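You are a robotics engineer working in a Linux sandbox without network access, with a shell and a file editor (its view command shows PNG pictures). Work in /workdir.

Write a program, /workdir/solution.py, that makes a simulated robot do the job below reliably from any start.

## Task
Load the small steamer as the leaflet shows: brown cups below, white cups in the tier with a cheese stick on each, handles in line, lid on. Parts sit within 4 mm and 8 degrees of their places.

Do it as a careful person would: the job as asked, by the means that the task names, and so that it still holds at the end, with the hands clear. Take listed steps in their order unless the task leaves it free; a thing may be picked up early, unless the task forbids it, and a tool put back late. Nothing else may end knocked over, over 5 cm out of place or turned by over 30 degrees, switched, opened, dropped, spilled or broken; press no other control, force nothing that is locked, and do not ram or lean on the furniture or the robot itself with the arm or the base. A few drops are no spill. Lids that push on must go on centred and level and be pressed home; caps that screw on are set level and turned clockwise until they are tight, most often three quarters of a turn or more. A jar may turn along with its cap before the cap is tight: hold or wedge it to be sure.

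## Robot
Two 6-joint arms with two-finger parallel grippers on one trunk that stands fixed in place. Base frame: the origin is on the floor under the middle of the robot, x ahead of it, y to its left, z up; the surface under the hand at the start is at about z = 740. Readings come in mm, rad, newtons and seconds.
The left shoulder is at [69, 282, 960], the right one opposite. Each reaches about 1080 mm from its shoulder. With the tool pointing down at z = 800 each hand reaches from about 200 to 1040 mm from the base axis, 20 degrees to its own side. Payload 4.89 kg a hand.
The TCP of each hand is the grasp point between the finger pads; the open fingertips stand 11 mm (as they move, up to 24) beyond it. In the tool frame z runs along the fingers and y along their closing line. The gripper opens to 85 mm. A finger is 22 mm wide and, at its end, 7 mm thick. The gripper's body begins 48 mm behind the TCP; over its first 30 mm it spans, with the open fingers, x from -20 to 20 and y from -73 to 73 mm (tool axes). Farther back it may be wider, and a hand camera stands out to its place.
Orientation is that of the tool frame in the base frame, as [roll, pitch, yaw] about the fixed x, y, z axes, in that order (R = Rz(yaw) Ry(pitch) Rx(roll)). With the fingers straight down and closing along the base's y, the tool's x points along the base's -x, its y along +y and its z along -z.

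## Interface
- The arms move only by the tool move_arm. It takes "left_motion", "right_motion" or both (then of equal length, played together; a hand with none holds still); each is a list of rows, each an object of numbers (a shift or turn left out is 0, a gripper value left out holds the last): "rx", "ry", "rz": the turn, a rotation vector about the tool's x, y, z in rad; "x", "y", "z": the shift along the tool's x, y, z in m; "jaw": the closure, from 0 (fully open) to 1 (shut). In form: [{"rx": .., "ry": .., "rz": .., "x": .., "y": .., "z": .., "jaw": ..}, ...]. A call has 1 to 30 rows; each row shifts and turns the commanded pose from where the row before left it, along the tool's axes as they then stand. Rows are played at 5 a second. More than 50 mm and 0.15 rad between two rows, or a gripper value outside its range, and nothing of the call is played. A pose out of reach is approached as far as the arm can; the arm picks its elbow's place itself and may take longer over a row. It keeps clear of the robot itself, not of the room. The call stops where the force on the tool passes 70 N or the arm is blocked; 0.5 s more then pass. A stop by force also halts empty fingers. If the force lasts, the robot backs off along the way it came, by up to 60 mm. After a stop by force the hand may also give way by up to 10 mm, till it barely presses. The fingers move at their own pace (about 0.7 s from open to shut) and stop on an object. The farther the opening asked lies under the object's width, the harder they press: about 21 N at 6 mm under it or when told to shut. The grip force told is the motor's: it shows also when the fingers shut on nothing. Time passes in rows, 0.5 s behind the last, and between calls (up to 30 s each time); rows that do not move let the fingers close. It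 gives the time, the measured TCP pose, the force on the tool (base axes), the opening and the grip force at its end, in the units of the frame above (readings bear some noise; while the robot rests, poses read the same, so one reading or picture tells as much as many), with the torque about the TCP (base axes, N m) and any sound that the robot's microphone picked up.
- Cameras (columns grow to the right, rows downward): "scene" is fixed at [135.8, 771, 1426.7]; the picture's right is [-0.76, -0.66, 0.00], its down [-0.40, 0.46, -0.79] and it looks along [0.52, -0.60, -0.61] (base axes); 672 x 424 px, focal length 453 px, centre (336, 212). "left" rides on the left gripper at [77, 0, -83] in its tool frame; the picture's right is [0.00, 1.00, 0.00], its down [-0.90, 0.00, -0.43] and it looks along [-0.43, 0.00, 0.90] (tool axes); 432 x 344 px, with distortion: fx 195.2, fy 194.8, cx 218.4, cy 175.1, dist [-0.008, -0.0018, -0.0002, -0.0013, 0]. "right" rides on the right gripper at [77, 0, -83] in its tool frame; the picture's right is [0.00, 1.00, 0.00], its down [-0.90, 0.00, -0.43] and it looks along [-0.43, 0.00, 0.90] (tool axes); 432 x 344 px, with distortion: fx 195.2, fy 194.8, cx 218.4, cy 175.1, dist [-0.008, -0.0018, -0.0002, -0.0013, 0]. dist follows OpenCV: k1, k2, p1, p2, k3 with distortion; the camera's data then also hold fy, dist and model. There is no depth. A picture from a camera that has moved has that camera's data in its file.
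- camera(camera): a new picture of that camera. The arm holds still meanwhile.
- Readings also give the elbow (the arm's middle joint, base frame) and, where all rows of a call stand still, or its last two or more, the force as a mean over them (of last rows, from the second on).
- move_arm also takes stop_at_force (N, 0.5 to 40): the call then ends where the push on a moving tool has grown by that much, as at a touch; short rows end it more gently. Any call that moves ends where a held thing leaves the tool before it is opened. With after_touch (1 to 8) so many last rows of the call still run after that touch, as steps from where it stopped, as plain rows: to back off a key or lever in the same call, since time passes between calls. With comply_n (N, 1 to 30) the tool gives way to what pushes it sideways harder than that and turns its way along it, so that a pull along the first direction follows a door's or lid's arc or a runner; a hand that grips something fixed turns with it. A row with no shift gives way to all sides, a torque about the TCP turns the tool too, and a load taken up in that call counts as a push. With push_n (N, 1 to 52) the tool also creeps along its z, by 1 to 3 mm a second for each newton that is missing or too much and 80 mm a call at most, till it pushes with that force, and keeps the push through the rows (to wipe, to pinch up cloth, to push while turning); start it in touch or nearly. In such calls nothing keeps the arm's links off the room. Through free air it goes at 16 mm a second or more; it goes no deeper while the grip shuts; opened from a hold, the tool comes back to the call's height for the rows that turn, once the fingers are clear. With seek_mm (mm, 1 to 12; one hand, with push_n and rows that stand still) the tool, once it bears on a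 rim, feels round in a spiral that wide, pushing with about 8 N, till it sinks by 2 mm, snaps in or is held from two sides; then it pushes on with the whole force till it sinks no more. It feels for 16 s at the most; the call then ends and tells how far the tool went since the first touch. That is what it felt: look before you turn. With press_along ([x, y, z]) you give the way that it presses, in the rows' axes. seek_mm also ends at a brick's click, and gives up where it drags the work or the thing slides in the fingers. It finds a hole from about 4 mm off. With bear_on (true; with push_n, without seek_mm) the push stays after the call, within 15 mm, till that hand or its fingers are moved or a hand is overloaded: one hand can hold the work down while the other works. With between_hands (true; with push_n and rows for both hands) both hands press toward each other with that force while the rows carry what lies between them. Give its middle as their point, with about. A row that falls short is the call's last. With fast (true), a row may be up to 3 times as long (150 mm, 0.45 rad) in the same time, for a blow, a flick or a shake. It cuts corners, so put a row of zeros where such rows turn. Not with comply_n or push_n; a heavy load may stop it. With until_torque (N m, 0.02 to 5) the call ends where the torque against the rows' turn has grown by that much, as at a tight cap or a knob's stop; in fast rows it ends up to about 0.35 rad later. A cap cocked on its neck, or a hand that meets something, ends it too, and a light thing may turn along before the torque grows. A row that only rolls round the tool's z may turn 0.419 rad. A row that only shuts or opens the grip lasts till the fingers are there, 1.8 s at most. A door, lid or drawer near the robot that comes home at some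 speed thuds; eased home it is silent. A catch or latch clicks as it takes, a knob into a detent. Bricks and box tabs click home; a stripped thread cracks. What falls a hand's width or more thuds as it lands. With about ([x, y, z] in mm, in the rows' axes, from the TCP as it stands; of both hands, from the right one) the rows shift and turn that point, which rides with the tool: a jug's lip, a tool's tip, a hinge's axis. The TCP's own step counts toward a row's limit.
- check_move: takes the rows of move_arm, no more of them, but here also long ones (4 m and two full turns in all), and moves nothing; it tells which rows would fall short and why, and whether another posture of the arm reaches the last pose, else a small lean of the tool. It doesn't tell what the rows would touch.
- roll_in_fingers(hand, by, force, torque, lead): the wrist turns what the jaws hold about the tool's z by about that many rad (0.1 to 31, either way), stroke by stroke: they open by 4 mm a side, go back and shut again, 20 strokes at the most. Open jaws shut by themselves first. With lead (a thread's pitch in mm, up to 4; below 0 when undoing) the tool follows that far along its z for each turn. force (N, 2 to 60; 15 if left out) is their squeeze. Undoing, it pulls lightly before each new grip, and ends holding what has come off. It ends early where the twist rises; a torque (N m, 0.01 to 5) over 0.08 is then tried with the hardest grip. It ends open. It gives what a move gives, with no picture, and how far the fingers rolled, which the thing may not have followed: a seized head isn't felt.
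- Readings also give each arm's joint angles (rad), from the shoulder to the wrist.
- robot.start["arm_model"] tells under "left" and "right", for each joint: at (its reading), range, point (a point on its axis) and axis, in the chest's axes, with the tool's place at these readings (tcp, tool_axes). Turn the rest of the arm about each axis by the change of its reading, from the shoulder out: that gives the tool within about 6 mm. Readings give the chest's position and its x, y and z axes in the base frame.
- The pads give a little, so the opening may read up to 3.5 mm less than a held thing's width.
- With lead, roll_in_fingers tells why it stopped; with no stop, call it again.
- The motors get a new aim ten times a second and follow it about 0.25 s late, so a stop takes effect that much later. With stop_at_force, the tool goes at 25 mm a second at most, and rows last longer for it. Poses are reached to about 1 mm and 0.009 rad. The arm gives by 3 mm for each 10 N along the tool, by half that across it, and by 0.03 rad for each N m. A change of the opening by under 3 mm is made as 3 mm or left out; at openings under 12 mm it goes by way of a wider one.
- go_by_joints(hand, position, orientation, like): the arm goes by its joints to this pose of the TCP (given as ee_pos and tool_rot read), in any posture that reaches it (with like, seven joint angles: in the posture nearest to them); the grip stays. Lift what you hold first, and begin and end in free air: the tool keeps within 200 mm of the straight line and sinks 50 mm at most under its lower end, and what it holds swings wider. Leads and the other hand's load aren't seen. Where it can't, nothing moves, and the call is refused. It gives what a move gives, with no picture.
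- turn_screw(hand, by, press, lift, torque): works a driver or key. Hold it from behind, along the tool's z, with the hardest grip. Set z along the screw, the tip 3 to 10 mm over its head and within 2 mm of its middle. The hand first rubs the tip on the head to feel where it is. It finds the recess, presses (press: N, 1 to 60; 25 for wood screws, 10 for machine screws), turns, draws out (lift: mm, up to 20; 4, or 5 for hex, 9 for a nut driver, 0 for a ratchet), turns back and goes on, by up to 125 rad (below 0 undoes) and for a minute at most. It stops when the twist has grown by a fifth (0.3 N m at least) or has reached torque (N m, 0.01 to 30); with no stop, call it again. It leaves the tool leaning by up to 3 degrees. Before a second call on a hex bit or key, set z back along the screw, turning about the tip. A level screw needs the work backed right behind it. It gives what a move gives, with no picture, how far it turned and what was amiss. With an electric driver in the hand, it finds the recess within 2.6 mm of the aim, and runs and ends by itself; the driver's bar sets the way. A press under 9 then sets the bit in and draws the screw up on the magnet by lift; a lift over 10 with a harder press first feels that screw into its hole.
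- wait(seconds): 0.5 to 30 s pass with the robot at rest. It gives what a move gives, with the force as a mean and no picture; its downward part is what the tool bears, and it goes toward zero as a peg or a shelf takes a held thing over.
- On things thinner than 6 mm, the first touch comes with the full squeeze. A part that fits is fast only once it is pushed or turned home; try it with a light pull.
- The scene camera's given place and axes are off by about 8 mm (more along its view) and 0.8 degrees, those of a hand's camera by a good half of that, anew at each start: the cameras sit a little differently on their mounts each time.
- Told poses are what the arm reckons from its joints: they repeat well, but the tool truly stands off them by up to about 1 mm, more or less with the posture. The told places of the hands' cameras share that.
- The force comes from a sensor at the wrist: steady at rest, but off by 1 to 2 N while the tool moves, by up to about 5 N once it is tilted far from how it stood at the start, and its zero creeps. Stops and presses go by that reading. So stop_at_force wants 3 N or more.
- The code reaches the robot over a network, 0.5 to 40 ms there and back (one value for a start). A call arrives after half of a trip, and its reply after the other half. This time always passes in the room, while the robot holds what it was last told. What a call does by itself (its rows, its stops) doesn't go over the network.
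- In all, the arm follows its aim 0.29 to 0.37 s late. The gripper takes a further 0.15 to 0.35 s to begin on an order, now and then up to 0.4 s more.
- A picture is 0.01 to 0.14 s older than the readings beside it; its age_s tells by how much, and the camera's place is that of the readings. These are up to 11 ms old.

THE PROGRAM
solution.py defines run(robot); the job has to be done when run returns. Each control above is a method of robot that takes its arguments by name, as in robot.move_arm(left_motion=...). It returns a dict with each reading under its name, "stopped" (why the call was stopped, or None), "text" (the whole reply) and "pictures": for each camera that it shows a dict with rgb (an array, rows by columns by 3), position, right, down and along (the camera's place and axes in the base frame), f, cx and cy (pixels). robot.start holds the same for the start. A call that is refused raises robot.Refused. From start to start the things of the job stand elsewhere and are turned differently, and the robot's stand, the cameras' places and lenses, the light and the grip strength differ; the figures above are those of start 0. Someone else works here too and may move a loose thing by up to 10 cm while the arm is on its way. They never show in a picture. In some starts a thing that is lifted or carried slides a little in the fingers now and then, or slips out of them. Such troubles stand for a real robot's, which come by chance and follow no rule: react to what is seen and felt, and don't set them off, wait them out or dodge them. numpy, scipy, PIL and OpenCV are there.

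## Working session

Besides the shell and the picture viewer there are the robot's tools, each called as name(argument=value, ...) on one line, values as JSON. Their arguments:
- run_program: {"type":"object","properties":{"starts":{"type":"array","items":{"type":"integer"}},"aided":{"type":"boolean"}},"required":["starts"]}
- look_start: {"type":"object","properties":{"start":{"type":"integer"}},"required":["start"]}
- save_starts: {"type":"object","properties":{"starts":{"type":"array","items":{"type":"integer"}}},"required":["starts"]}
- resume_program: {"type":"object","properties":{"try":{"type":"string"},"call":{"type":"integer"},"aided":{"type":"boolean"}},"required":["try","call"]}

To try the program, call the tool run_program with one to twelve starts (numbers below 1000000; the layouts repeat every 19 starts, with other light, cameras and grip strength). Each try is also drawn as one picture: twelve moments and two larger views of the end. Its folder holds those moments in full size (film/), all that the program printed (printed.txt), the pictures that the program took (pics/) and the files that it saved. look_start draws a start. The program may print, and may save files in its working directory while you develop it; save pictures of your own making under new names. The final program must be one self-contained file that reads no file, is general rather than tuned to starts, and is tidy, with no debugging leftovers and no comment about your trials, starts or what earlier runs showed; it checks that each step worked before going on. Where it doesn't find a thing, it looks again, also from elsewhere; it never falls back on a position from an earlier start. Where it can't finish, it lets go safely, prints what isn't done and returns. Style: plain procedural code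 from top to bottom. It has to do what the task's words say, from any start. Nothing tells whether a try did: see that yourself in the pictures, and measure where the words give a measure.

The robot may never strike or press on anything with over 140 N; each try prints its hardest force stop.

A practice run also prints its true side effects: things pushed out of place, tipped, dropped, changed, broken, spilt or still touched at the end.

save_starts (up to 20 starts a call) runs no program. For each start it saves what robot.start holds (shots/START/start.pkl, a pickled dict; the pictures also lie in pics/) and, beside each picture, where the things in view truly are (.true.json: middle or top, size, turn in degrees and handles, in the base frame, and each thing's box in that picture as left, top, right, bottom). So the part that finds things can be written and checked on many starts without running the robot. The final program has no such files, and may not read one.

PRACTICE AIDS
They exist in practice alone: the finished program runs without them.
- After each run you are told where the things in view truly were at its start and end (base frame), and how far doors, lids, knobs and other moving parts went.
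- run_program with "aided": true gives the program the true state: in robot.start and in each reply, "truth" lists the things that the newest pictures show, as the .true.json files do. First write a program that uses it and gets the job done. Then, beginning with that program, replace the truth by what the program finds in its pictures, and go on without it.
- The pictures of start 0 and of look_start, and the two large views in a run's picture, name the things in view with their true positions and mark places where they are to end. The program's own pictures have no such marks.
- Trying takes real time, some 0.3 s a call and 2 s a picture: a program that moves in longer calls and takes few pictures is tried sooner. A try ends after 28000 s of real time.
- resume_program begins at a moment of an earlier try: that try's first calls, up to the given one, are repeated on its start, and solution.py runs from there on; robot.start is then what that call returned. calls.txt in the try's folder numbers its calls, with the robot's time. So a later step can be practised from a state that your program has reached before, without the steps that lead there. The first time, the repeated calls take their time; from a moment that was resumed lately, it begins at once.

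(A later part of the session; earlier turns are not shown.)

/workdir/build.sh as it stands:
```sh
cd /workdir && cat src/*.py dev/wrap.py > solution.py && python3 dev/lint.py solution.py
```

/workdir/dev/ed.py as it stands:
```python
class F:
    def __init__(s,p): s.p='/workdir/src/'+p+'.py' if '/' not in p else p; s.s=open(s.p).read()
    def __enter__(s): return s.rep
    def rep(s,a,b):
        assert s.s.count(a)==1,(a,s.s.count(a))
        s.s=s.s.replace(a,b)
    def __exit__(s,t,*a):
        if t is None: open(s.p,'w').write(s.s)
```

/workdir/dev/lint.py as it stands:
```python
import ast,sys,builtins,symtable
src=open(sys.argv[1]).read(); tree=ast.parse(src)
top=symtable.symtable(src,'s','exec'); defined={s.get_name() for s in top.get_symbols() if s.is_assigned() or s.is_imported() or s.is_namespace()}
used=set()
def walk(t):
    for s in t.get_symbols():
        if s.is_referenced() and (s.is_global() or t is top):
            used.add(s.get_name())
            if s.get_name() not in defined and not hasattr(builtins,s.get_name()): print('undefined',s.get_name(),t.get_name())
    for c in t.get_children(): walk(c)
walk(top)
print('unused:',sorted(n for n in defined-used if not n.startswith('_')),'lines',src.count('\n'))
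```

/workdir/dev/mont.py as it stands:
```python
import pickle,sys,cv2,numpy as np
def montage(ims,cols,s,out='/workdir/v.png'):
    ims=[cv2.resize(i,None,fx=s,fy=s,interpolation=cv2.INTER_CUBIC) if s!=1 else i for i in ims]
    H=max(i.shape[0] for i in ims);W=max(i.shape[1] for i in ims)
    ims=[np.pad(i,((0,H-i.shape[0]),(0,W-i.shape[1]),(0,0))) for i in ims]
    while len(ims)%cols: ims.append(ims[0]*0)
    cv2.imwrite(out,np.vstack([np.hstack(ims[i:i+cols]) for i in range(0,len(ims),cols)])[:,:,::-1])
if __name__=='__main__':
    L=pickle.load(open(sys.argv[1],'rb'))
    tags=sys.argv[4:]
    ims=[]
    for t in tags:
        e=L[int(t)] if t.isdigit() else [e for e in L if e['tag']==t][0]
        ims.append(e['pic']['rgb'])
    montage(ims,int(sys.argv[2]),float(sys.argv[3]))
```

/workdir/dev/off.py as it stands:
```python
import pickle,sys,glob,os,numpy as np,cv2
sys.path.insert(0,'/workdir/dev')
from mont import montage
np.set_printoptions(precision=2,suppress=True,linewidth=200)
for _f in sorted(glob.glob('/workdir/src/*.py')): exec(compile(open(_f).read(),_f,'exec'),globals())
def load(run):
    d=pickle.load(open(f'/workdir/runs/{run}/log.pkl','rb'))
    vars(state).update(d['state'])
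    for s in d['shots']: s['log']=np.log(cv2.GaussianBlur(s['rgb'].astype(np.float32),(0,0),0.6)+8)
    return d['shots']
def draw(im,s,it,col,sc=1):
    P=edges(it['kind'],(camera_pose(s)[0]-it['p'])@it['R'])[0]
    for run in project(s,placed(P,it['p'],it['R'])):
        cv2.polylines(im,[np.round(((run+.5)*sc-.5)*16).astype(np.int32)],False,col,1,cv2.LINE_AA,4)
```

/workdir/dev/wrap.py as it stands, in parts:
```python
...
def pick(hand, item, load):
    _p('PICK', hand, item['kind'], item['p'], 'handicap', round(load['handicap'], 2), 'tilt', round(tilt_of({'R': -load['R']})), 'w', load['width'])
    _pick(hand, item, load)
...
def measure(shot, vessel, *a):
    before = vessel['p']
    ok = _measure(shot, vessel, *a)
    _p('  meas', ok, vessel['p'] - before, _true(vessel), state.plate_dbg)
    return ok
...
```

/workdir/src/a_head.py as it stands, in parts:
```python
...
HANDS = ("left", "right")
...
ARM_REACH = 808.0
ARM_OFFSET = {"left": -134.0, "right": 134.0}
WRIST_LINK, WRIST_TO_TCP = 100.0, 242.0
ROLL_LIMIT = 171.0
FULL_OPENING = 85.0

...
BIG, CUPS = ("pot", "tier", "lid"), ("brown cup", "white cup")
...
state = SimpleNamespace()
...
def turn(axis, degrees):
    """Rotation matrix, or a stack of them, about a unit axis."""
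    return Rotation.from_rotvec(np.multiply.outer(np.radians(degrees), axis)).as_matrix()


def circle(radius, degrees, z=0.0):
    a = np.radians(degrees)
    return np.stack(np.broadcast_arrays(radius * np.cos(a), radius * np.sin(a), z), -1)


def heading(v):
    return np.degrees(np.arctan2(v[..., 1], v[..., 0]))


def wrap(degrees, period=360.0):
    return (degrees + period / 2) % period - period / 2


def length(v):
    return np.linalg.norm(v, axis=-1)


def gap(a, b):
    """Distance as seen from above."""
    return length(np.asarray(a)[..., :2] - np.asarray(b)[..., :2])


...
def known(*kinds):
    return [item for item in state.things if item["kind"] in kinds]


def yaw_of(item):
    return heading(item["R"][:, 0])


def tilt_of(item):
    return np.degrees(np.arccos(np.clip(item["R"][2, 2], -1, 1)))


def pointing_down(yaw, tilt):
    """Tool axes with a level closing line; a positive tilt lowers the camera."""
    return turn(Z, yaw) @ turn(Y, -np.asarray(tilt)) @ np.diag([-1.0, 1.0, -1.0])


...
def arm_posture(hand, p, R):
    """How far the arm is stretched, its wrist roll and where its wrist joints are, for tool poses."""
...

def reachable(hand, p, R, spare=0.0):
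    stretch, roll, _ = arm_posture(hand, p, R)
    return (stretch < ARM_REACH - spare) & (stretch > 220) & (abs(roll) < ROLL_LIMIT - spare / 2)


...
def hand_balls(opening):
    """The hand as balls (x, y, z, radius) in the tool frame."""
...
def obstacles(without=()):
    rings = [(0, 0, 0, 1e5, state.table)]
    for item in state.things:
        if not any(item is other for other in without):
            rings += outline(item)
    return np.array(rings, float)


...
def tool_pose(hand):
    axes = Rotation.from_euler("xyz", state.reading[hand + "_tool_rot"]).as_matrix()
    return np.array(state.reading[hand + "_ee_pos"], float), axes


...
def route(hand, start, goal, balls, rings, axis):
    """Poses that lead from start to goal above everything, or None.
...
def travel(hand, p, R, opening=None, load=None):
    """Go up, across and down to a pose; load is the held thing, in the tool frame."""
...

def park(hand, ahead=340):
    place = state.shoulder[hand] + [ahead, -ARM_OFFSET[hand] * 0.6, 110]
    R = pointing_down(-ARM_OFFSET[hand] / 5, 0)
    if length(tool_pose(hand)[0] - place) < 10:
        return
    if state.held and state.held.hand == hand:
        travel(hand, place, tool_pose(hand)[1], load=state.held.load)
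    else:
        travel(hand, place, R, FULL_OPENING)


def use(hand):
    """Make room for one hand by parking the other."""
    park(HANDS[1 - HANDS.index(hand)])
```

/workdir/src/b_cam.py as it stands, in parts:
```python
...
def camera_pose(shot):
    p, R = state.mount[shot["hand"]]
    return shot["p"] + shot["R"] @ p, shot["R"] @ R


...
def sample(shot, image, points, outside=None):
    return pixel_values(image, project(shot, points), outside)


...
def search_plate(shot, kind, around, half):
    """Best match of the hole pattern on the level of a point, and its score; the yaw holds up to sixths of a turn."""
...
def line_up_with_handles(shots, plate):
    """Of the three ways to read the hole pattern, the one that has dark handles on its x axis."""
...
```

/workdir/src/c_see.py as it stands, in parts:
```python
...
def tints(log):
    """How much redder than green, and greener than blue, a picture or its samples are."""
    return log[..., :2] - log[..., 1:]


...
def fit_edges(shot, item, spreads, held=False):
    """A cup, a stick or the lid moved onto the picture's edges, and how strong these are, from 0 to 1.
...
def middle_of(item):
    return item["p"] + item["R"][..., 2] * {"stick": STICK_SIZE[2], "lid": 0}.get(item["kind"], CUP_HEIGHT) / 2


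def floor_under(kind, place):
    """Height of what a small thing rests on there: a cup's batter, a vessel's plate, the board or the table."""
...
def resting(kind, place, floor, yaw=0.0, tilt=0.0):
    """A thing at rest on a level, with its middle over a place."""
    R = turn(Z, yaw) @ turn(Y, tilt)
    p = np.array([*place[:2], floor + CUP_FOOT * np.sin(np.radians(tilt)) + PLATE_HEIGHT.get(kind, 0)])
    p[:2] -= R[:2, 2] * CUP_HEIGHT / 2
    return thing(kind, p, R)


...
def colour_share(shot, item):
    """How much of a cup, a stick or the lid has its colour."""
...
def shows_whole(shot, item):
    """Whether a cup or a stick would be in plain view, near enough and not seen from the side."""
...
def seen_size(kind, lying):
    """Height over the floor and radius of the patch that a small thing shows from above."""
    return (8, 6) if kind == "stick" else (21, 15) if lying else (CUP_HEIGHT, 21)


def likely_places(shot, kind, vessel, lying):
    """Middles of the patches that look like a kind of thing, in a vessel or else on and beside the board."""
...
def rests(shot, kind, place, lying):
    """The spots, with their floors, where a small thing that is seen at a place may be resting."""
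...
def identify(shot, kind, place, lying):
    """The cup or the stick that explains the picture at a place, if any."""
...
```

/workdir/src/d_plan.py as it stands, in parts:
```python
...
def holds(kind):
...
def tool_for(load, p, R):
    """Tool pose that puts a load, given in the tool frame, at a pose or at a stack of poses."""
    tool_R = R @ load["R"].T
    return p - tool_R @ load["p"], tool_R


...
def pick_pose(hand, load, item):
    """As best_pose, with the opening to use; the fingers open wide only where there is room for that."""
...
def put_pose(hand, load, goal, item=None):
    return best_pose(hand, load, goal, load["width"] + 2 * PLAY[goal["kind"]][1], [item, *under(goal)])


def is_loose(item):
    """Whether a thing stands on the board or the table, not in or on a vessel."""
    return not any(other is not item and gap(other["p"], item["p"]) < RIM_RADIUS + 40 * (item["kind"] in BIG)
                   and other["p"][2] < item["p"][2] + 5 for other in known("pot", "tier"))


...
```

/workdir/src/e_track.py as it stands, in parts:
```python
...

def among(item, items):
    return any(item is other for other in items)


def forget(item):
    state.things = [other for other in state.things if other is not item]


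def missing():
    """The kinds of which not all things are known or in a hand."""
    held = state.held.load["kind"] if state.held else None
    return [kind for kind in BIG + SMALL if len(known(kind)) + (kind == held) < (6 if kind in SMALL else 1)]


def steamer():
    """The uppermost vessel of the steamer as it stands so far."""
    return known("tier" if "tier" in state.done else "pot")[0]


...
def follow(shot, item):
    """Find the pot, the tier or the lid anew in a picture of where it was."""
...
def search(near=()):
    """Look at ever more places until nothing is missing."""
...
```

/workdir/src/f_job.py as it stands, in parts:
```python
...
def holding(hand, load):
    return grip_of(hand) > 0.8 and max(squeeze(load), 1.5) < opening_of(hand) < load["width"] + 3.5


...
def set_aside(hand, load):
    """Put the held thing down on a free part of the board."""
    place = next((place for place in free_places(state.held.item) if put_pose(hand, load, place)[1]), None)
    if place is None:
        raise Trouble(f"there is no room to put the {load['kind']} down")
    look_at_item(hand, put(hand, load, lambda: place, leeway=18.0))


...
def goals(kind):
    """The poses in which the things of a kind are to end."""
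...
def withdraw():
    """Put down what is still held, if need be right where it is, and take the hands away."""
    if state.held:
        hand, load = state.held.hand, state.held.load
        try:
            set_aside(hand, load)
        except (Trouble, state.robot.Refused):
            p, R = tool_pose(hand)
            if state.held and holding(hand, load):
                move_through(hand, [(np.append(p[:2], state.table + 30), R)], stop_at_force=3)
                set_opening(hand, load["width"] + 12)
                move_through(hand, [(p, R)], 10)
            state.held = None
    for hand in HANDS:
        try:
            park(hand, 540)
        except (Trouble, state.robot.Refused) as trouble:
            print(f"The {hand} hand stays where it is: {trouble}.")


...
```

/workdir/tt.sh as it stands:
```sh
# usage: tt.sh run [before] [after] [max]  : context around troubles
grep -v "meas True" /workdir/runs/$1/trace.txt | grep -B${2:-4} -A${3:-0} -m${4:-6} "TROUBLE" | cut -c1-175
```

```bash
cd /workdir; sh tt.sh 017_start7 8 9 2; echo ------; sh tt.sh 017_start8 5 8 3 | tail -32
```

```text
[230 s51 468]   jaw 41.1 -> 49.2 27.1 N z 789.0 F [0.5, -0.9, 2.3]
[234 s52 474]   load [-0.  0.  0.] [ 0. -0. -0.] white cup [824.9  17.1 954.7] [0.54, 0.66] err[-0.1 -0.9 -0.3] tilt 0/0
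[238 s52 483]   jaw 54.6 -> 55.2 0.1 N z 907.8 F [1.1, -0.7, 0.4]
[241 s53 486]   item [ 0.7 -0.2 -0.1] white cup [825.5  16.4 871. ] [0.52, 1.0] err[ 0.5 -0.6  0. ] tilt 0/0 GOAL d[ 0.6 -0.   0. ] yaw-0.0
[241 s53 486] PICK left white cup [ 566.3 -348.   752. ] handicap 0.01 tilt 10 w 48.6
[244 s54 491]   item [ 0.3 -0.2  0. ] white cup [ 566.6 -348.2  752. ] [0.61, 1.0] err[-0.4 -0.2  0. ] tilt 0/0 
[247 s54 499]   jaw 41.1 -> 48.5 24.2 N z 790.4 F [0.5, -0.5, 1.3]
[248 s54 499]   STOP row 5 (left hand): the held thing left the t [566.5, -346.2, 857.4] [0.8, 0.0, 0.3] 38.4
[248 s54 500] TROUBLE the white cup has slipped out
[248 s54 500] RECOVER
[252 s55 511]   insp lid [ 829.7 -227.1  752. ] 0 err[ 0.7 -0.1  0.5] tilt 0/0 
[254 s56 517]   insp tier [825.7  76.1 871. ] 0 err[-0.3 -0.9  0.4] yaw-1 tilt 0/0 GOAL d[-0.6 -1.2 -0.4] yaw-0.9
[256 s57 531]   + NEW white cup [ 541.6 -362.3  758.3] [0.54, 1.0] err[-1.1 -0.1 -0.4] tilt 81/82
[256 s57 531] PICK right white cup [ 678.8 -328.5  752. ] handicap 0.16 tilt 10 w 48.6
[259 s58 537]   item [-0.3  1.3  0. ] white cup [ 678.5 -327.1  752. ] [0.5, 1.0] err[150.5  36.9   6. ] tilt 0/82 
[262 s58 544]   jaw 41.1 -> 49.2 28.0 N z 793.0 F [0.5, -0.4, 2.2]
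[266 s59 550]   load [-0.  0.  0.] [-0.  0.  0.] white cup [774.2 107.9 955.8] [0.72, 0.81] err[-103.8    1.9   84.8] tilt 0/0
[270 s59 560]   jaw 54.6 -> 55.2 0.0 N z 911.9 F [0.9, -0.2, 0.0]
[273 s60 562]   item [ 1.  -0.2 -0. ] white cup [775.7 107.5 870.6] [0.6, 0.81] err[-102.3    1.5   -0.4] tilt 0/0 GOAL d[ 1.3 -0.4  0. ] yaw+0.0
[274 s60 571] PICK left white cup [ 541.6 -362.3  758.3] handicap 0.4 tilt 25 w 48.6
[276 s60 578]   TEXT left hand out of reach, approached as far as the arm can: row 2 (row 2: the arm would meet the other arm; short by 23.0 mm and 0.087 rad)
[277 s60 579]   TEXT left hand out of reach, approached as far as the arm can: row 1 (row 1: the arm would meet the other arm; short by 26.0 mm and 0.052 rad)
[277 s60 580] TROUBLE the left hand did not get to [ 500. -368.  850.]: None
[277 s60 580] RECOVER
[281 s61 592]   insp lid [ 830.2 -227.5  752. ] 0 err[ 1.2 -0.5  0.5] tilt 0/0 
[283 s62 597]   insp tier [826.   76.3 871.2] 0 err[-0.  -0.7  0.6] yaw-0 tilt 0/0 GOAL d[-0.6 -1.2 -0.4] yaw-0.9
[284 s62 605] PICK left white cup [ 541.6 -362.3  758.3] handicap 0.65 tilt 25 w 48.6
[286 s62 611]   TEXT left hand out of reach, approached as far as the arm can: row 2 (row 2: the arm would meet the other arm; short by 20.0 mm and 0.087 rad)
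[287 s62 612]   TEXT left hand out of reach, approached as far as the arm can: row 1 (row 1: the arm would meet the other arm; short by 26.0 mm and 0.035 rad)
[287 s62 613] TROUBLE the left hand did not get to [ 499. -368.  849.]: None
[287 s62 613] RECOVER
[291 s63 626]   insp lid [ 830.  -227.2  752. ] 0 err[ 1.  -0.2  0.5] tilt 0/0 
------
[ 52 s20 129]   item [ 19.1 -25.5   0. ] brown cup [569.4 457.7 752. ] [0.85, 0.88] err[ 0.4 -0.3  0. ] tilt 0/0 
[ 52 s20 129] TROUBLE the brown cup was not gripped
[ 52 s20 129] RECOVER
[ 56 s21 140]   insp pot [775.4  78.8 821.5] 0 err[-0.6  0.8  0.4] yaw-0 tilt 0/0 
[ 59 s22 152]   insp tier [778.5 393.3 756.1] 0 err[-0.5  0.3  0.5] yaw+0 tilt 0/0 
[ 62 s23 160]   insp lid [ 776.8 -246.6  752. ] 0 err[0.8 1.4 0.5] tilt 0/0 
[ 63 s23 165] PICK left brown cup [629.  323.9 752. ] handicap 0.0 tilt 0 w 48.6
[ 66 s24 169]   item [-0.8 -1.   0. ] brown cup [628.2 322.9 752. ] [0.84, 0.86] err[-0.8 -0.1  0. ] tilt 0/0 
[ 69 s24 177]   jaw 41.1 -> 48.0 22.0 N z 789.8 F [-0.5, -0.4, 0.7]
[ 73 s25 183]   load [-0. -0.  0.] [0. 0. 0.] brown cup [828.  108.3 900. ] [0.87, 0.9] err[-0.  -0.8  0. ] tilt 0/0
--
[269 s60 552]   load [ 0. -0.  0.] [ 0. -0. -0.] white cup [722.4 109.1 955.9] [0.62, 0.65] err[-54.7 -28.9  84.9] tilt 0/0
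[273 s60 560]   jaw 54.6 -> 55.0 0.0 N z 909.0 F [-0.1, 0.7, 0.1]
[276 s61 563]   item [-0.4  1.  -0.1] white cup [724.8 109.9 870.7] [0.58, 1.0] err[-52.2 -28.1  -0.3] tilt 0/0 GOAL d[0.2 1.4 0. ] yaw+0.0
[276 s61 563] PICK left white cup [ 500.9 -167.1  758.3] handicap 0.4 tilt 25 w 48.6
[279 s62 573]   - GONE white cup [ 500.9 -167.1  758.3] [0.73, 1.0] err[-289.3 -190.4 -125.4] tilt 81/0
[279 s62 573] TROUBLE the white cup is not where it was
[279 s62 573] RECOVER
[284 s63 587]   insp lid [ 776.5 -247.6  752. ] 0 err[0.5 0.4 0.5] tilt 0/0 
[286 s64 592]   insp tier [776.4  78.2 871.3] 0 err[-0.6  0.2  0.7] yaw-0 tilt 0/0 GOAL d[0.2 0.5 0.4] yaw-0.5
[288 s65 605]   + NEW white cup [ 502.4 -167.5  758.3] [0.62, 1.0] err[ 1.4 -0.2 -0.4] tilt 81/81
[289 s65 613] PICK left white cup [ 502.4 -167.5  758.3] handicap 0.4 tilt 25 w 48.6
[293 s66 622]   - GONE white cup [ 502.4 -167.5  758.3] [0.62, 1.0] err[ 1.4 -0.2 -0.4] tilt 81/81
[293 s66 622] TROUBLE the white cup is not where it was
[293 s66 622] RECOVER
[298 s67 635]   insp lid [ 777.  -246.2  752. ] 0 err[1.  1.8 0.5] tilt 0/0 
[300 s68 641]   insp tier [776.1  78.3 871. ] 0 err[-0.9  0.3  0.4] yaw-0 tilt 0/0 GOAL d[0.2 0.5 0.4] yaw-0.5
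[302 s69 654]   + NEW white cup [ 502.8 -166.7  758.3] [0.62, 1.0] err[ 1.8  0.5 -0.4] tilt 81/81
[303 s69 662] PICK left white cup [ 502.8 -166.7  758.3] handicap 0.4 tilt 25 w 48.6
[307 s70 670]   - GONE white cup [ 502.8 -166.7  758.3] [0.62, 1.0] err[ 1.8  0.5 -0.4] tilt 81/81
[307 s70 670] TROUBLE the white cup is not where it was
[307 s70 670] RECOVER
```

```bash
cd /workdir; sh tt.sh 017_start9 12 5 2; echo ------; sh tt.sh 017_start10 4 12 2; cat t18.py
```

```text
[176 s40 378]   insp tier [926.6  77.3 870.6] 0 err[ 0.6 -0.5  0. ] yaw-0 tilt 0/0 GOAL d[ 0.5 -0.3  0.4] yaw-0.3
[176 s40 378] DONE tier
[176 s40 378]       tier [926.6  77.3 870.6] 0 err[ 0.6 -0.5  0. ] yaw-0 tilt 0/0 GOAL d[ 0.5 -0.3  0.4] yaw-0.3
[177 s40 385] PICK left white cup [ 701.1 -167.6  752. ] handicap 0.09 tilt 30 w 48.6
[180 s41 391]   item [0.1 0.2 0. ] white cup [ 701.1 -167.5  752. ] [0.61, 1.0] err[ 0.1 -0.5  0. ] tilt 0/0 
[183 s41 399]   jaw 41.1 -> 49.3 32.9 N z 790.1 F [0.3, 0.4, 2.5]
[187 s42 408]   load [-0. -0.  0.] [-0.  0. -0.] white cup [977.7 108.9 954.8] [0.73, 0.76] err[-0.3  0.   0.8] tilt 0/0
[191 s42 418]   jaw 54.6 -> 55.1 0.1 N z 909.2 F [-0.1, 0.1, 0.5]
[194 s43 420]   item [ 0.9  0.2 -0.2] white cup [979.6 107.5 870.8] [0.62, 1.0] err[ 0.6 -0.5 -0.2] tilt 0/0 GOAL d[0.9 0.5 0. ] yaw-0.0
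[194 s43 420] PICK left white cup [ 701.2 -247.4  752. ] handicap 0.16 tilt 40 w 48.6
[197 s44 426]   item [ 0.3 -0.1  0. ] white cup [ 701.5 -247.4  752. ] [0.65, 1.0] err[ 0.5 -0.4  0. ] tilt 0/0 
[200 s44 434]   jaw 41.1 -> 49.3 33.2 N z 788.3 F [-0.3, 0.1, 1.0]
[201 s44 435] TROUBLE the left hand has no way to [975.  51. 992.]
[201 s44 435] RECOVER
[201 s44 435] TROUBLE the left hand has no way to [ 400.  500. 1070.]
[201 s44 435] RECOVER
[201 s44 435] TROUBLE the left hand has no way to [ 400.  500. 1070.]
[201 s44 435] RECOVER
[201 s44 435] TROUBLE the left hand has no way to [ 400.  500. 1070.]
[201 s44 435] RECOVER
------
[190 s43 411]   item [-0.5 -0.8 -0. ] white cup [976.8 108.9 871.1] [0.61, 0.99] err[-0.2 -0.1  0.1] tilt 0/0 GOAL d[-0.5 -1.   0. ] yaw-0.0
[190 s43 411] PICK left white cup [ 700.7 -246.8  752. ] handicap 0.12 tilt 35 w 48.6
[193 s44 416]   item [0. 0. 0.] white cup [ 700.7 -246.8  752. ] [0.47, 0.98] err[-0.3  0.2  0. ] tilt 0/0 
[196 s44 424]   jaw 41.1 -> 49.0 27.9 N z 788.5 F [0.9, -1.6, 0.7]
[197 s44 426] TROUBLE the left hand has no way to [975.  54. 993.]
[197 s44 426] RECOVER
[202 s45 444]   insp lid [ 928.2 -226.3  752. ] 0 err[-0.8  0.7  0.5] tilt 0/0 
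[204 s46 447]   insp tier [925.7  80.2 870.4] 0 err[-0.3  1.2 -0.2] yaw-0 tilt 0/0 GOAL d[-0.   1.2  0.5] yaw+0.5
[209 s47 467]   load [-0. -0.  0.] [ 0.  0. -0.] white cup [729.2 252.4 837.3] [0.65, 0.69] err[0.2 0.5 0.3] tilt 0/0
[213 s47 476]   jaw 54.6 -> 55.1 0.1 N z 788.6 F [0.5, 0.0, 1.1]
[216 s48 478]   item [-1.   0.1  0. ] white cup [728.8 252.9 752. ] [0.53, 0.99] err[-0.2 -0.1  0. ] tilt 0/0 
[216 s48 478] PICK left white cup [728.8 252.9 752. ] handicap 0.12 tilt 35 w 48.6
[218 s49 480]   item [-0.1  0.2  0. ] white cup [728.7 253.1 752. ] [0.54, 0.99] err[-0.3  0.1  0. ] tilt 0/0 
[221 s49 487]   jaw 41.1 -> 49.0 28.6 N z 788.6 F [0.7, 0.1, 1.3]
[226 s50 499]   load [ 0. -0.  0.] [ 0.  0. -0.] white cup [977.1  50.6 957. ] [0.6, 0.7] err[-0.9  0.7  1. ] tilt 0/0
[226 s50 499]   meas False [0. 0. 0.] err[-0.3  1.2 -0.2] yaw-0 tilt 0/0 [7, 5, 5]
[230 s50 508]   jaw 54.6 -> 54.7 0.1 N z 907.8 F [0.1, -1.7, 0.0]
--
[250 s54 542]   item [ 0.   0.3 -0.1] white cup [925.2 140.  871.1] [0.62, 1.0] err[ 0.2 -0.   0.1] tilt 0/0 GOAL d[-0.2  0.3  0. ] yaw+0.0
[250 s54 542] PICK left white cup [ 705.1 -351.2  752. ] handicap 0.5 tilt 45 w 48.6
[254 s55 555]   item [0.2 0.5 0. ] white cup [ 705.3 -350.7  752. ] [0.53, 1.0] err[-0.7  0.3  0. ] tilt 0/0 
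[257 s55 563]   jaw 41.1 -> 49.8 35.3 N z 794.3 F [0.6, -0.9, 3.1]
[258 s55 564] TROUBLE the left hand has no way to [926.  24. 998.]
[258 s55 564] RECOVER
[263 s56 582]   insp lid [ 928.7 -226.   752. ] 0 err[-0.3  1.   0.5] tilt 0/0 
[265 s57 586]   insp tier [925.7  80.3 870.8] 0 err[-0.3  1.3  0.2] yaw-0 tilt 0/0 GOAL d[-0.   1.2  0.5] yaw+0.5
[269 s58 600]   load [-0.  0. -0.] [0. 0. 0.] white cup [730.1 252.4 838.2] [0.75, 0.81] err[-0.9  0.4  1.2] tilt 0/0
[273 s58 609]   jaw 54.6 -> 54.3 0.2 N z 794.3 F [0.4, -0.8, 0.6]
[276 s59 612]   item [-0.3 -0.5  0. ] white cup [729.5 252.3 752. ] [0.55, 1.0] err[-0.5  0.3  0. ] tilt 0/0 
[276 s59 612] PICK left white cup [729.5 252.3 752. ] handicap 0.5 tilt 45 w 48.6
[278 s60 615]   item [-0.2  0.2  0. ] white cup [729.3 252.5 752. ] [0.58, 1.0] err[-0.7  0.5  0. ] tilt 0/0 
[281 s60 623]   jaw 41.1 -> 49.8 35.0 N z 793.3 F [0.7, -1.2, 0.5]
[285 s61 629]   load [-0. -0.  0.] [0. 0. 0.] white cup [927.2  20.6 955.9] [0.75, 0.87] err[ 0.2  0.6 -1.1] tilt 0/0
[285 s61 629]   meas False [0. 0. 0.] err[-0.3  1.3  0.2] yaw-0 tilt 0/0 [0, 2, 0]
[289 s61 638]   jaw 54.6 -> 54.3 0.1 N z 912.4 F [0.6, -1.7, -0.5]
exec(open('/workdir/dev/off.py').read())
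S=load(sys.argv[1])
ims=[]
for i in map(int,sys.argv[4:]):
    s=S[i]; sc=float(sys.argv[3]); im=cv2.resize(s['rgb'],None,fx=sc,fy=sc,interpolation=cv2.INTER_CUBIC)
    state.mount=s['mount']
    if os.environ.get('D'):
        for t in s['things']:
            if t['kind'] in SMALL+('lid',): draw(im,s,t,(255,0,255),sc)
        if s['held'] and s['held'][1]['kind']!='tier':
            l=s['held'][1]; draw(im,s,thing(l['kind'],s['p']+s['R']@l['p'],s['R']@l['R']),(0,255,255),sc)
    cv2.putText(im,str(i),(4,18),0,0.6,(255,255,0),2)
    ims.append(im)
montage(ims,int(sys.argv[2]),1)
```

```bash
cd /workdir; cat > t31.py <<'E'
exec(open('/workdir/dev/off.py').read())
S=load('017_start9'); s=S[44]
state.things=s['things']; state.done=s['done']
item=min(known('white cup'),key=lambda t:gap(t['p'],[701,-247]))
forget(item)
state.reading={'left_ee_pos':s['p'],'left_tool_rot':Rotation.from_matrix(s['R']).as_euler('xyz'),'left_opening':49.}
print(state.shoulder, s['p'], s['R'], arm_posture('left',s['p'],s['R']))
for dz in (0,30,60,90): print(dz, arm_posture('left',s['p']+dz*Z,s['R'])[:2])
load_=[l for l in holds('white cup') if round(l['handicap'],2)==0.16 and round(tilt_of({'R':-l['R']}))==40][0]
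g=min(goals('white cup'),key=lambda g:gap(g['p'],[975,51]))
c,f=put_pose('left',load_,g); p,R=tool_for(load_,f['p'],f['R']); p=p+85*Z
print(c,p,R,arm_posture('left',p,R))
E
python3 t31.py; rm -f v.png; D=1 python3 t18.py 017_start8 2 1.8 62 65 66 70
```

```text
{'left': array([ 60. , 420. , 959.8]), 'right': array([  60. , -420. ,  959.8])} [ 695.3 -247.9  873.6] [[ 0.76  0.13  0.64]
 [ 0.1  -0.99  0.08]
 [ 0.64 -0.   -0.76]] (np.float64(741.3366459886118), np.float64(134.2218681515395), array([[ 478.53, -204.07, 1013.78],
       [ 574.72, -110.78, 1013.78]]))
0 (np.float64(741.3366459886118), np.float64(134.2218681515395))
30 (np.float64(744.1230113265813), np.float64(134.2218681515395))
60 (np.float64(748.1029937687955), np.float64(134.2218681515395))
90 (np.float64(753.257673433155), np.float64(134.2218681515395))
0.19338598705419818 [975.49  50.98 991.83] [[ 0.47 -0.79  0.39]
 [-0.61 -0.61 -0.51]
 [ 0.64  0.   -0.77]] (np.float64(778.3378734301714), np.float64(-142.6220347558197), array([[ 795.75,  185.95, 1126.13],
       [ 813.59,  318.76, 1126.13]]))
```

View /workdir/v.png

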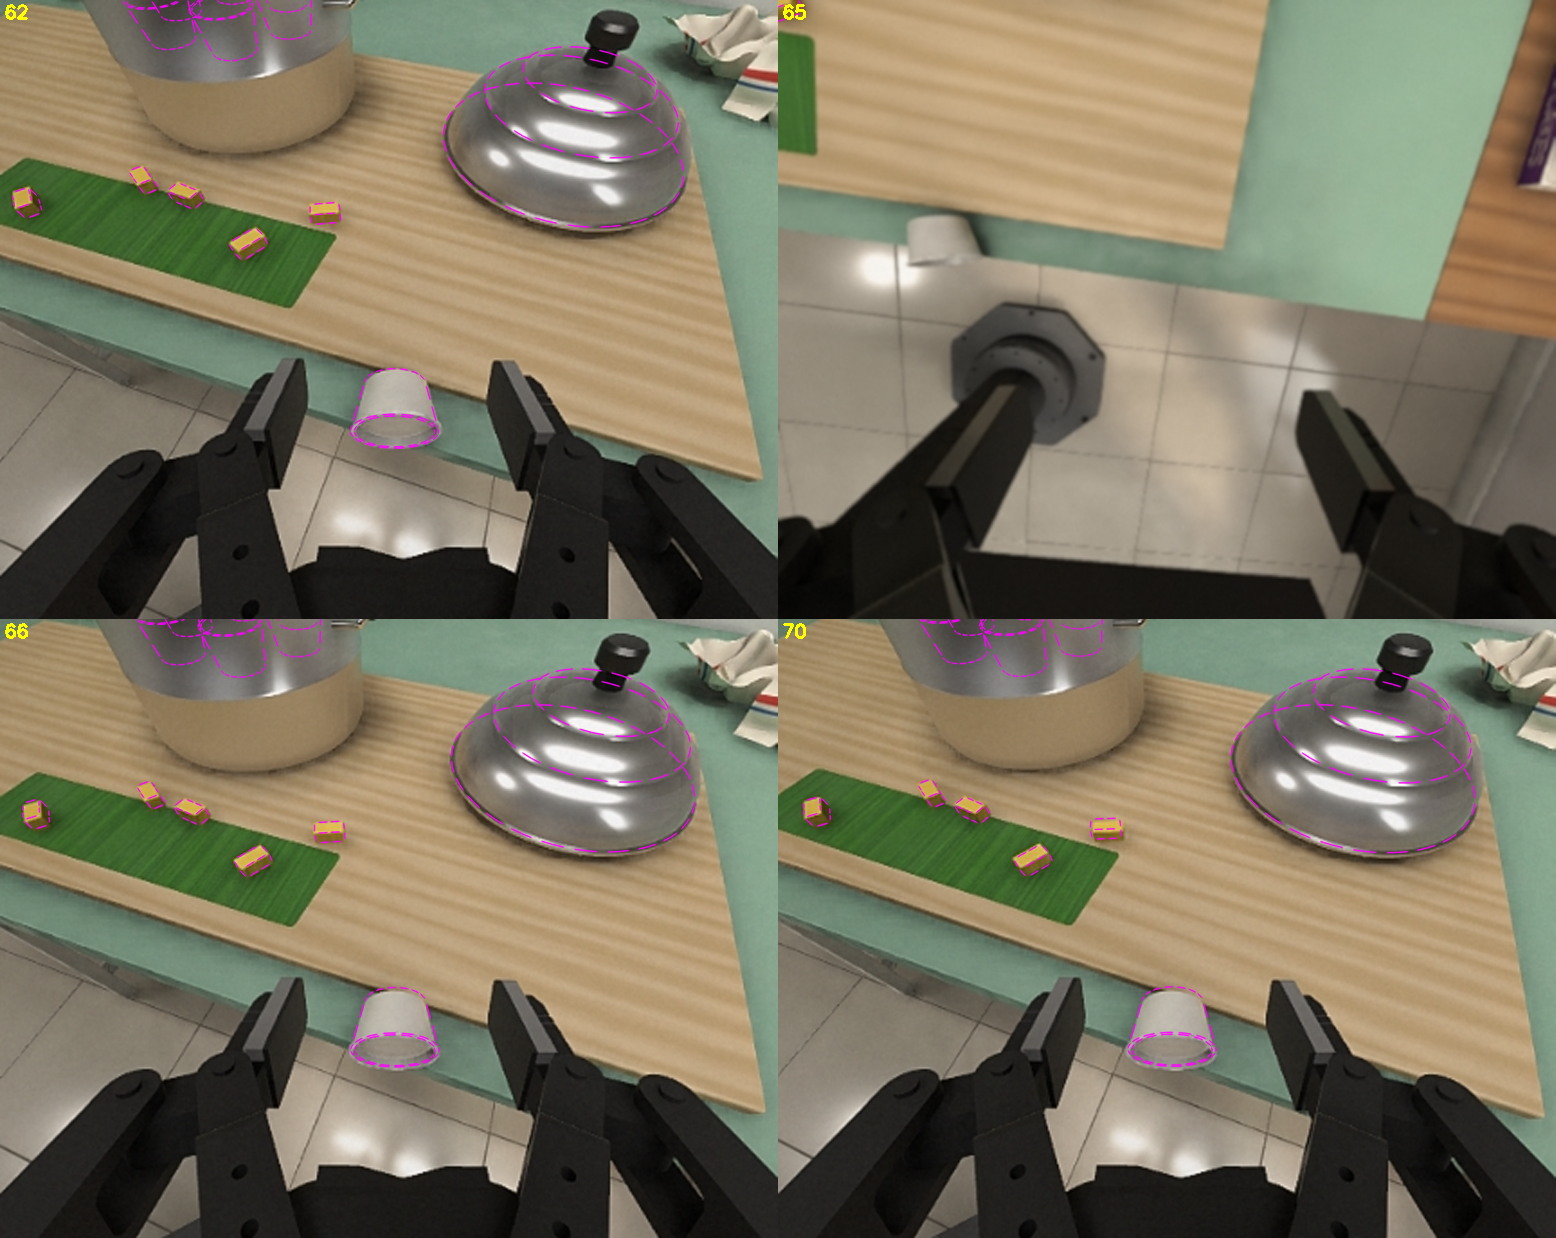

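```bash
cd /workdir; cat > t32.py <<'E'
exec(open('/workdir/dev/off.py').read())
S=load(sys.argv[1])
for i in map(int,sys.argv[2:]):
    s=S[i]; state.things=s['things']; state.done=s['done']; state.mount=s['mount']
    for item in known(*CUPS):
        if tilt_of(item)>45:
            kind=item['kind']
            place = np.append(middle_of(item)[:2], floor_under(kind, middle_of(item)) + seen_size(kind, True)[0])
            print(i,shows_whole(s,item),place,rests(s,kind,place,True),colour_share(s,item))
            for spot,floor in rests(s,kind,place,True):
                print([round(fit_edges(s,resting(kind,spot,floor,yaw,81),[7,7,0,0,0,15])[1],2) for yaw in range(0,360,30)])
            f,k=fit_edges(s,item,[2,2,0,0,0,5]); print(k,f['p']-item['p'],colour_share(s,f))
            print(identify(s,kind,place,True))
            print(tints(sample(s,s['log'],middle_of(item)[None,None]))-state.wood[s['hand']],state.wood)
E
python3 t32.py 017_start8 62 66
```

```text
62 True [ 486.7  -171.36  761.  ] [(array([ 486.7 , -171.36,  761.  ]), 740.0)] 1.0
[np.float64(0.28), np.float64(0.35), np.float64(0.36), np.float64(0.33), np.float64(0.36), np.float64(0.13), np.float64(0.31), np.float64(0.31), np.float64(0.09), np.float64(0.4), np.float64(0.33), np.float64(0.25)]
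0.31102273942926056 [ 0.66 -1.    0.  ] 1.0
None
[[[-0.13 -0.21]]] {'left': array([0.15, 0.27], dtype=float32), 'right': array([0.15, 0.27], dtype=float32)}
66 True [ 488.37 -172.17  761.  ] [(array([ 488.37, -172.17,  761.  ]), 740.0)] 1.0
[np.float64(0.26), np.float64(0.37), np.float64(0.37), np.float64(0.32), np.float64(0.42), np.float64(0.11), np.float64(0.33), np.float64(0.34), np.float64(0.26), np.float64(0.18), np.float64(0.37), np.float64(0.41)]
0.3359014745860562 [-1.36 -0.47  0.  ] 1.0
None
[[[-0.12 -0.22]]] {'left': array([0.15, 0.27], dtype=float32), 'right': array([0.15, 0.27], dtype=float32)}
```

```bash
cd /workdir; python3 - <<'E'
import sys; sys.path.insert(0,'/workdir/dev')
from ed import F
with F('c_see') as rep:
    rep("signs = np.minimum(signs[shows], not held and is_loose(item))","signs = np.minimum(signs[shows], not held and is_loose(item)) * (tilt_of(item) < 45)")
E
cat > t33.py <<'E'
exec(open('/workdir/dev/off.py').read())
for run in sys.argv[1:]:
  S=load(run); n=0
  for i,s in enumerate(S):
    if not s['truth'] or i<14: continue
    vars(state).update(mount=s['mount'],things=s['things'],done=s['done'],held=None)
    for t in s['truth']:
        if 'cup' in t['name'] and t['tilt']>45 and not s['held']:
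            kind=t['name'].split()[0]+' cup'
            it=resting(kind,t['centre'],t['centre'][2]-21,0,81)
            if not shows_whole(s,it): continue
            P=[p for p in likely_places(s,kind,None,True) if gap(p,t['centre'])<25]
            f=P and identify(s,kind,P[0],True)
            U=[identify(s,kind,p,False) for p in likely_places(s,kind,None,False) if gap(p,t['centre'])<35]
            print(run,i,'range',round(length(camera_pose(s)[0]-t['centre'])),len(P),f and (middle_of(f)-t['centre'],round(heading(f['R'][:,2])),np.round(f['dbg'],2)),t['yaw'],[u and np.round(u['dbg'],2) for u in U],flush=True)
            n+=1
    if n>9: break
E
python3 t33.py 017_start8 017_start7 016_start6 2>&1 | cut -c1-200; python3 -c "
import json;print([t for t in json.load(open('/workdir/shots/8/pics/000_scene.true.json')) if 'white' in str(t)][:3])" 2>&1 | cut -c1-900
```

```text
017_start8 65 range 315 1 (array([ 1.37, -0.17, -0.38]), -162, array([0.62, 1.  ])) -74.0 []
017_start8 66 range 210 1 (array([-0.75, -0.45, -0.38]), -164, array([0.57, 1.  ])) -74.0 []
017_start8 69 range 314 1 (array([ 1.8 ,  0.49, -0.38]), -161, array([0.62, 1.  ])) -74.0 []
017_start8 70 range 210 1 (array([-0.62, -0.06, -0.38]), -163, array([0.56, 1.  ])) -74.0 []
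017_start8 73 range 315 1 (array([ 1.59, -0.48, -0.38]), -161, array([0.62, 1.  ])) -74.0 []
017_start8 74 range 210 1 (array([-0.28, -0.31, -0.38]), -164, array([0.56, 1.  ])) -74.0 []
017_start8 77 range 315 1 (array([ 1.94, -0.67, -0.38]), -162, array([0.63, 1.  ])) -74.0 []
017_start8 78 range 209 1 (array([-0.49, -0.06, -0.38]), -163, array([0.56, 1.  ])) -74.0 []
017_start8 81 range 314 1 (array([ 2.06, -0.07, -0.38]), -162, array([0.63, 1.  ])) -74.0 []
017_start8 82 range 209 1 (array([-0.54, -0.02, -0.38]), -163, array([0.55, 1.  ])) -74.0 []
017_start7 57 range 292 1 (array([-1.12, -0.13, -0.38]), -173, array([0.54, 1.  ])) -81.0 []
016_start6 17 range 361 0 [] 90.0 []
016_start6 18 range 286 1 (array([-0.99,  0.05, -0.38]), -174, array([0.66, 1.  ])) 90.0 []
016_start6 48 range 286 1 (array([ 0.12,  0.22, -0.38]), -175, array([0.67, 1.  ])) 90.0 []
016_start6 49 range 310 1 None 90.0 []
016_start6 55 range 281 0 [] 90.0 []
016_start6 61 range 205 1 (array([-0.14,  0.37, -0.38]), -175, array([0.66, 0.99])) 90.0 []
[]
```

```bash
cd /workdir; python3 - <<'E'
import sys; sys.path.insert(0,'/workdir/dev')
from ed import F
with F('a_head') as rep:
    rep('''def reachable(hand, p, R, spare=0.0):
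    stretch, roll, _ = arm_posture(hand, p, R)
    return (stretch < ARM_REACH - spare) & (stretch > 220) & (abs(roll) < ROLL_LIMIT - spare / 2)
''','''def other(hand):
    return HANDS[1 - HANDS.index(hand)]


def parking(hand):
    return state.shoulder[hand] + [340, -ARM_OFFSET[hand] * 0.6, 110]


def reachable(hand, p, R, spare=0.0):
    """Which tool poses the arm can take, well away from the other, parked hand."""
    stretch, roll, joints = arm_posture(hand, p, R)
    away = np.minimum(gap(joints, parking(other(hand))).min(-1), gap(p - WRIST_TO_TCP * R[..., 2], parking(other(hand))))
    return (stretch < ARM_REACH - spare) & (stretch > 220) & (abs(roll) < ROLL_LIMIT - spare / 2) & (away > APART + spare)
''')
    rep("ROLL_LIMIT = 171.0\n","ROLL_LIMIT, APART = 171.0, 210.0\n")
    rep('''def park(hand, ahead=340):
    place = state.shoulder[hand] + [ahead, -ARM_OFFSET[hand] * 0.6, 110]
    R = pointing_down(-ARM_OFFSET[hand] / 5, 0)
    if length(tool_pose(hand)[0] - place) < 10:
        return
    if state.held and state.held.hand == hand:
        travel(hand, place, tool_pose(hand)[1], load=state.held.load)
    else:
        travel(hand, place, R, FULL_OPENING)


def use(hand):
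    """Make room for one hand by parking the other."""
    park(HANDS[1 - HANDS.index(hand)])
''','''def park(hand, ahead=0):
    place = parking(hand) + ahead * X
    if length(tool_pose(hand)[0] - place) > 10:
        travel(hand, place, pointing_down(-ARM_OFFSET[hand] / 5, 0), FULL_OPENING)
''')
    rep("        if not any(item is other for other in without):","        if not among(item, without):")
    rep('''def yaw_of(item):''','''def among(item, items):
    return any(item is each for each in items)


def yaw_of(item):''')
with F('e_track') as rep:
    rep('''def among(item, items):
    return any(item is other for other in items)


''','')
E
sed -i 's/def other(hand)/def other_hand(hand)/; s/parking(other(hand))/parking(other_hand(hand))/g' src/a_head.py
sed -i 's/use(hand)/park(other_hand(hand))/; s/park(hand, 540)/park(hand, 200)/' src/*.py; grep -n "use(" src/*.py
cat > t34.py <<'E'
exec(open('/workdir/dev/off.py').read())
for run,ids in (('017_start7',(54,)),('017_start8',(62,))):
  S=load(run)
  for i in ids:
    s=S[i]; st,roll,j=arm_posture(s['hand'],s['p'],s['R']); P=parking('right')
    print(s['p'],gap(s['p'],P),gap(s['p']-242*s['R'][:,2],P),gap(j,P),j[:,2])
S=load('017_start7'); s=S[-1]
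state.things=s['things']
item=[t for t in known('white cup') if tilt_of(t)>45][0]
state.reading={h+k:v for h in HANDS for k,v in {'_ee_pos':s['p'],'_tool_rot':Rotation.from_matrix(s['R']).as_euler('xyz'),'_opening':49.}.items()}
APART=0
for l in holds('white cup'):
    if round(l['handicap'],2)==0.4:
        c,f,o=pick_pose('left',l,item)
        if f:
            p,R=tool_for(l,f['p'],f['R']); p=p+85*Z; st,roll,j=arm_posture('left',p,R)
            print(p,gap(p,P),gap(p-242*R[:,2],P),gap(j,P),j[:,2])
import itertools
m=[]
for f in glob.glob('/workdir/runs/01[5-7]_*'):
    for s in pickle.load(open(f+'/log.pkl','rb'))['shots'][2:]:
        P=parking(other_hand(s['hand'])); st,roll,j=arm_posture(s['hand'],s['p'],s['R'])
        m.append((round(min(gap(s['p']-242*s['R'][:,2],P),gap(j,P).min())),round(gap(s['p'],P)),round(s['p'][2])))
print(sorted(m)[:12])
E
python3 t34.py
```

```text
src/f_job.py:237:        use(state.held.hand)
[ 566.  -346.2  874.3] 226.64255999260158 248.6887269790837 [280.72 403.35] [1097.24 1097.24]
[ 460.4 -179.   850.7] 327.12445643821866 295.08007880560746 [390.46 416.39] [955.41 955.41]
[ 506.36 -366.68  857.73] 170.93546180159314 119.68720901856854 [212.76 274.78] [1041.65 1041.65]
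[ 499.62 -367.52  850.47] 166.15543803097705 146.9786951879972 [235.   248.34] [943.22 943.22]
[(224, 209, 875), (225, 204, 875), (249, 227, 874), (256, 353, 875), (261, 337, 879), (272, 350, 874), (272, 389, 874), (276, 264, 870), (282, 325, 851), (283, 279, 874), (283, 284, 875), (284, 326, 851)]
```

```bash
cd /workdir; python3 - <<'E'
import sys; sys.path.insert(0,'/workdir/dev')
from ed import F
with F('a_head') as rep:
    rep('''    The hand twists about the given axis, which rides with it, so that a load that is upright stays so.
''','''    The hand twists about the given axis, which rides with it, so that a load that is upright stays so. If the
    straight way is out of reach, the hand comes in toward its shoulder and twists there.
''')
    rep('''    for bulge in (0, 60, 120, 200):
        for twist in (short, short - np.copysign(360, short)):
            steps = int(max((gap(p0, p1) + 2 * bulge) / 35, (abs(twist) + np.degrees(length(lean))) / 8)) + 2
            s = np.linspace(0, 1, steps)
            R = Rotation.from_rotvec(np.outer(s, lean)).as_matrix() @ turn(axis, s * twist) @ R0
            p = p0 + np.outer(s, p1 - p0) + np.outer(np.sin(np.pi * s) * bulge, inward)
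''','''    for bulge, midway in ((0, 0), (50, 0), (100, 0), (100, 1), (170, 1), (250, 1), (340, 1), (-60, 0)):
        for twist in (short, short - np.copysign(360, short)):
            steps = int(max((gap(p0, p1) + 3 * abs(bulge)) / 35, (abs(twist) + np.degrees(length(lean))) / 8)) + 2
            s = np.linspace(0, 1, steps + 8 * midway)
            turned = np.interp(s, [0, 0.25, 0.75, 1], [0, 0.08, 0.92, 1]) if midway else s
            R = Rotation.from_rotvec(np.outer(turned, lean)).as_matrix() @ turn(axis, turned * twist) @ R0
            p = p0 + np.outer(s, p1 - p0) + np.outer(np.minimum(1.4 * np.sin(np.pi * s), 1) * bulge, inward)
''')
E
cat > t35.py <<'E'
exec(open('/workdir/dev/off.py').read().replace("open(_f).read()","open(_f).read().replace('return list(zip(p, R))','return (bulge,midway)')"))
import collections
S=load('017_start9'); state.things=S[44]['things']
rings=obstacles(); rings[:,3]+=rings[:,2]; rings[:,2]=0
rng=np.random.default_rng(0)
def rand(hand,tilt,goal):
    while True:
        if goal: p=np.array([926,78,990])+circle(60,rng.uniform(0,360))
        else: p=np.array([rng.uniform(650,800),rng.uniform(-380,500),875])
        R=pointing_down(rng.uniform(0,360),tilt)
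        if reachable(hand,p,R,6): return p,R
C=collections.Counter()
for k in range(300):
    hand='left'; tilt=rng.uniform(-45,45)
    if abs(tilt)<20: continue
    a,b=rand(hand,tilt,0),rand(hand,tilt,1)
    r=route(hand,a,b,hand_balls(50),rings,Z); C[r]+=1
    if r is None: print(round(tilt),a[0],[np.round(arm_posture(hand,*x)[:2]) for x in (a,b)])
print(C)
E
timeout 500 python3 t35.py
```

```text
Counter({(0, 0): 131, (50, 0): 10, (100, 0): 10, (170, 1): 8, (250, 1): 3})
```

```bash
cd /workdir; python3 - <<'E'
import sys; sys.path.insert(0,'/workdir/dev')
from ed import F
with F('a_head') as rep:
    rep("((0, 0), (50, 0), (100, 0), (100, 1), (170, 1), (250, 1), (340, 1), (-60, 0))","((0, 0), (50, 0), (100, 0), (100, 1), (170, 1), (250, 1), (340, 1))")
    rep("3 * abs(bulge)","3 * bulge")
with F('d_plan') as rep:
    rep('''    Returns a cost, which is infinite if there is no such pose, and the target turned to suit.
''','''    Returns a cost, which is infinite if there is no such pose, and the target turned to suit. A wrist roll near
    the load's "roll", if it has one, is preferred.
''')
    rep('''    cost += 0.04 * length(R[..., 0] - tool_pose(hand)[1][:, 0])
''','''    cost += 0.04 * length(R[..., 0] - tool_pose(hand)[1][:, 0]) + 0.12 * ((roll - load.get("roll", roll)) / 180) ** 2
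''')
    rep('''def plan(items, goal):
    """The hand, the item and the hold that get one of the items to the goal best, or None."""
    least, best = np.inf, None
    for load in holds(goal["kind"]):
        for hand in HANDS:
            cost = load["handicap"] + 0.08
            if cost < least:
                cost += put_pose(hand, load, goal, items[0])[0]
            for item in items if cost < least else ():
                total = cost + pick_pose(hand, load, item)[0] - 0.08
                if total < least:
                    least, best = total, (hand, item, load)
    return best
''','''def tried_before(hand, item, load):
    """A cost for each earlier attempt at a thing that still lies there: more if it was made in the same way."""
    return sum(0.15 + 0.5 * (same_hand == hand and length(R - load["R"]).max() < 0.2)
               for same_hand, p, R in state.attempts if length(p - item["p"]) < 10)


def plan(items, goal):
    """The hand, the item and the hold that get one of the items to the goal best, or None."""
    least, best = np.inf, None
    for way in holds(goal["kind"]):
        for hand in HANDS:
            if way["handicap"] + 0.08 > least:
                return best
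            cost, frame = put_pose(hand, way, goal, items[0])
            cost += way["handicap"]
            if cost + 0.08 < least:
                load = dict(way, roll=arm_posture(hand, *tool_for(way, frame["p"], frame["R"]))[1])
                for item in items:
                    total = cost + pick_pose(hand, load, item)[0] + tried_before(hand, item, load)
                    if total < least:
                        least, best = total, (hand, item, load)
    return best
''')
with F('e_track') as rep:
    rep('''    if not measure(shot, item, None, hiding) and not hidden:
''','''    if not (measure(shot, item, None, hiding) or hidden or follow(shot, item, hiding)):
''')
    rep("def follow(shot, item):","def follow(shot, item, hiding=()):")
    rep("    return measure(shot, item, line_up_with_handles([shot], guess))","    return measure(shot, item, line_up_with_handles([shot], guess), hiding)")
    rep('''or else by the other one; a hand that holds something stays."""''','''or else by the other one; None if neither can."""''')
    rep("if not (state.held and state.held.hand == hand) and len(viewpoints","if len(viewpoints")
with F('f_job') as rep:
    rep('''    kind = item["kind"]
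    for looks in range(5):
        _, frame, opening''','''    kind = item["kind"]
    park(other_hand(hand))
    state.attempts.append((hand, item["p"], load["R"]))
    for looks in range(5):
        _, frame, opening''')
    rep('''                park(other_hand(hand))
                pick(hand, item, load)
''','''                pick(hand, item, load)
''')
    rep('''    park(other_hand(hand))
    pick(hand, item, load)
''','''    pick(hand, item, load)
''')
    rep('''            state.held = SimpleNamespace(hand=hand, load=load, item=item)
''','''            state.held = SimpleNamespace(hand=hand, load=load, item=item)
            load["roll"] = arm_posture(hand, p, R)[1]
''')
    rep('''    """Look at everything anew, find what is missing, and put down what is held."""
    near = []
    if state.held and not holding(state.held.hand, state.held.load):
''','''    """Put down what is held, look at everything anew, and find what is missing."""
    near = []
    if state.held and holding(state.held.hand, state.held.load):
        set_aside(state.held.hand, state.held.load)
    elif state.held:
''')
    rep('''    search(near)
    if state.held:
        use(state.held.hand)
        set_aside(state.held.hand, state.held.load)
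''','''    search(near)
''')
    rep("    state.things, state.held, state.done, state.strength = [], None, [], 21.0\n","    state.things, state.done, state.attempts = [], [], []\n    state.held, state.strength = None, 21.0\n")
E
sh build.sh; grep -n "follow" src/*.py
```

```text
unused: [] lines 1649
src/e_track.py:81:    if not (measure(shot, item, None, hiding) or hidden or follow(shot, item, hiding)):
src/e_track.py:144:    """Look at the pot, the tier or the lid from above, follow it if it has moved, and see what it holds."""
src/e_track.py:150:            follow(shot, item)
src/e_track.py:156:def follow(shot, item, hiding=()):
```

```bash
cd /workdir; python3 - <<'E'
import sys; sys.path.insert(0,'/workdir/dev')
from ed import F
with F('e_track') as rep:
    rep('''    return measure(shot, item, line_up_with_handles([shot], guess), hiding)
''','''    guess = turned_like(guess, item, 60) if item is steamer() else turned_like(line_up_with_handles([shot], guess), item, 180)
    return measure(shot, item, guess, hiding)
''')
with F('b_cam') as rep:
    rep('''def nearest_plate(shot, plate):''','''def turned_like(match, plate, period):
    """A match with, of the yaws that look alike, the one nearest to the plate's."""
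    return dict(match, R=turn(Z, yaw_of(plate) + wrap(yaw_of(match) - yaw_of(plate), period)))


def nearest_plate(shot, plate):''')
    rep('''    match = max((search_plate(shot, plate["kind"], plate["p"] + dz * Z, 25) for dz in (-10, -5, 0, 5, 10)),
                key=lambda match: match[0])[1]
    match["R"] = turn(Z, yaw_of(plate) + wrap(yaw_of(match) - yaw_of(plate), 60))
    return match
''','''    matches = [search_plate(shot, plate["kind"], plate["p"] + dz * Z, 25) for dz in (-10, -5, 0, 5, 10)]
    return turned_like(max(matches, key=lambda match: match[0])[1], plate, 60)
''')
E
sh build.sh
```

```text
unused: [] lines 1653
```

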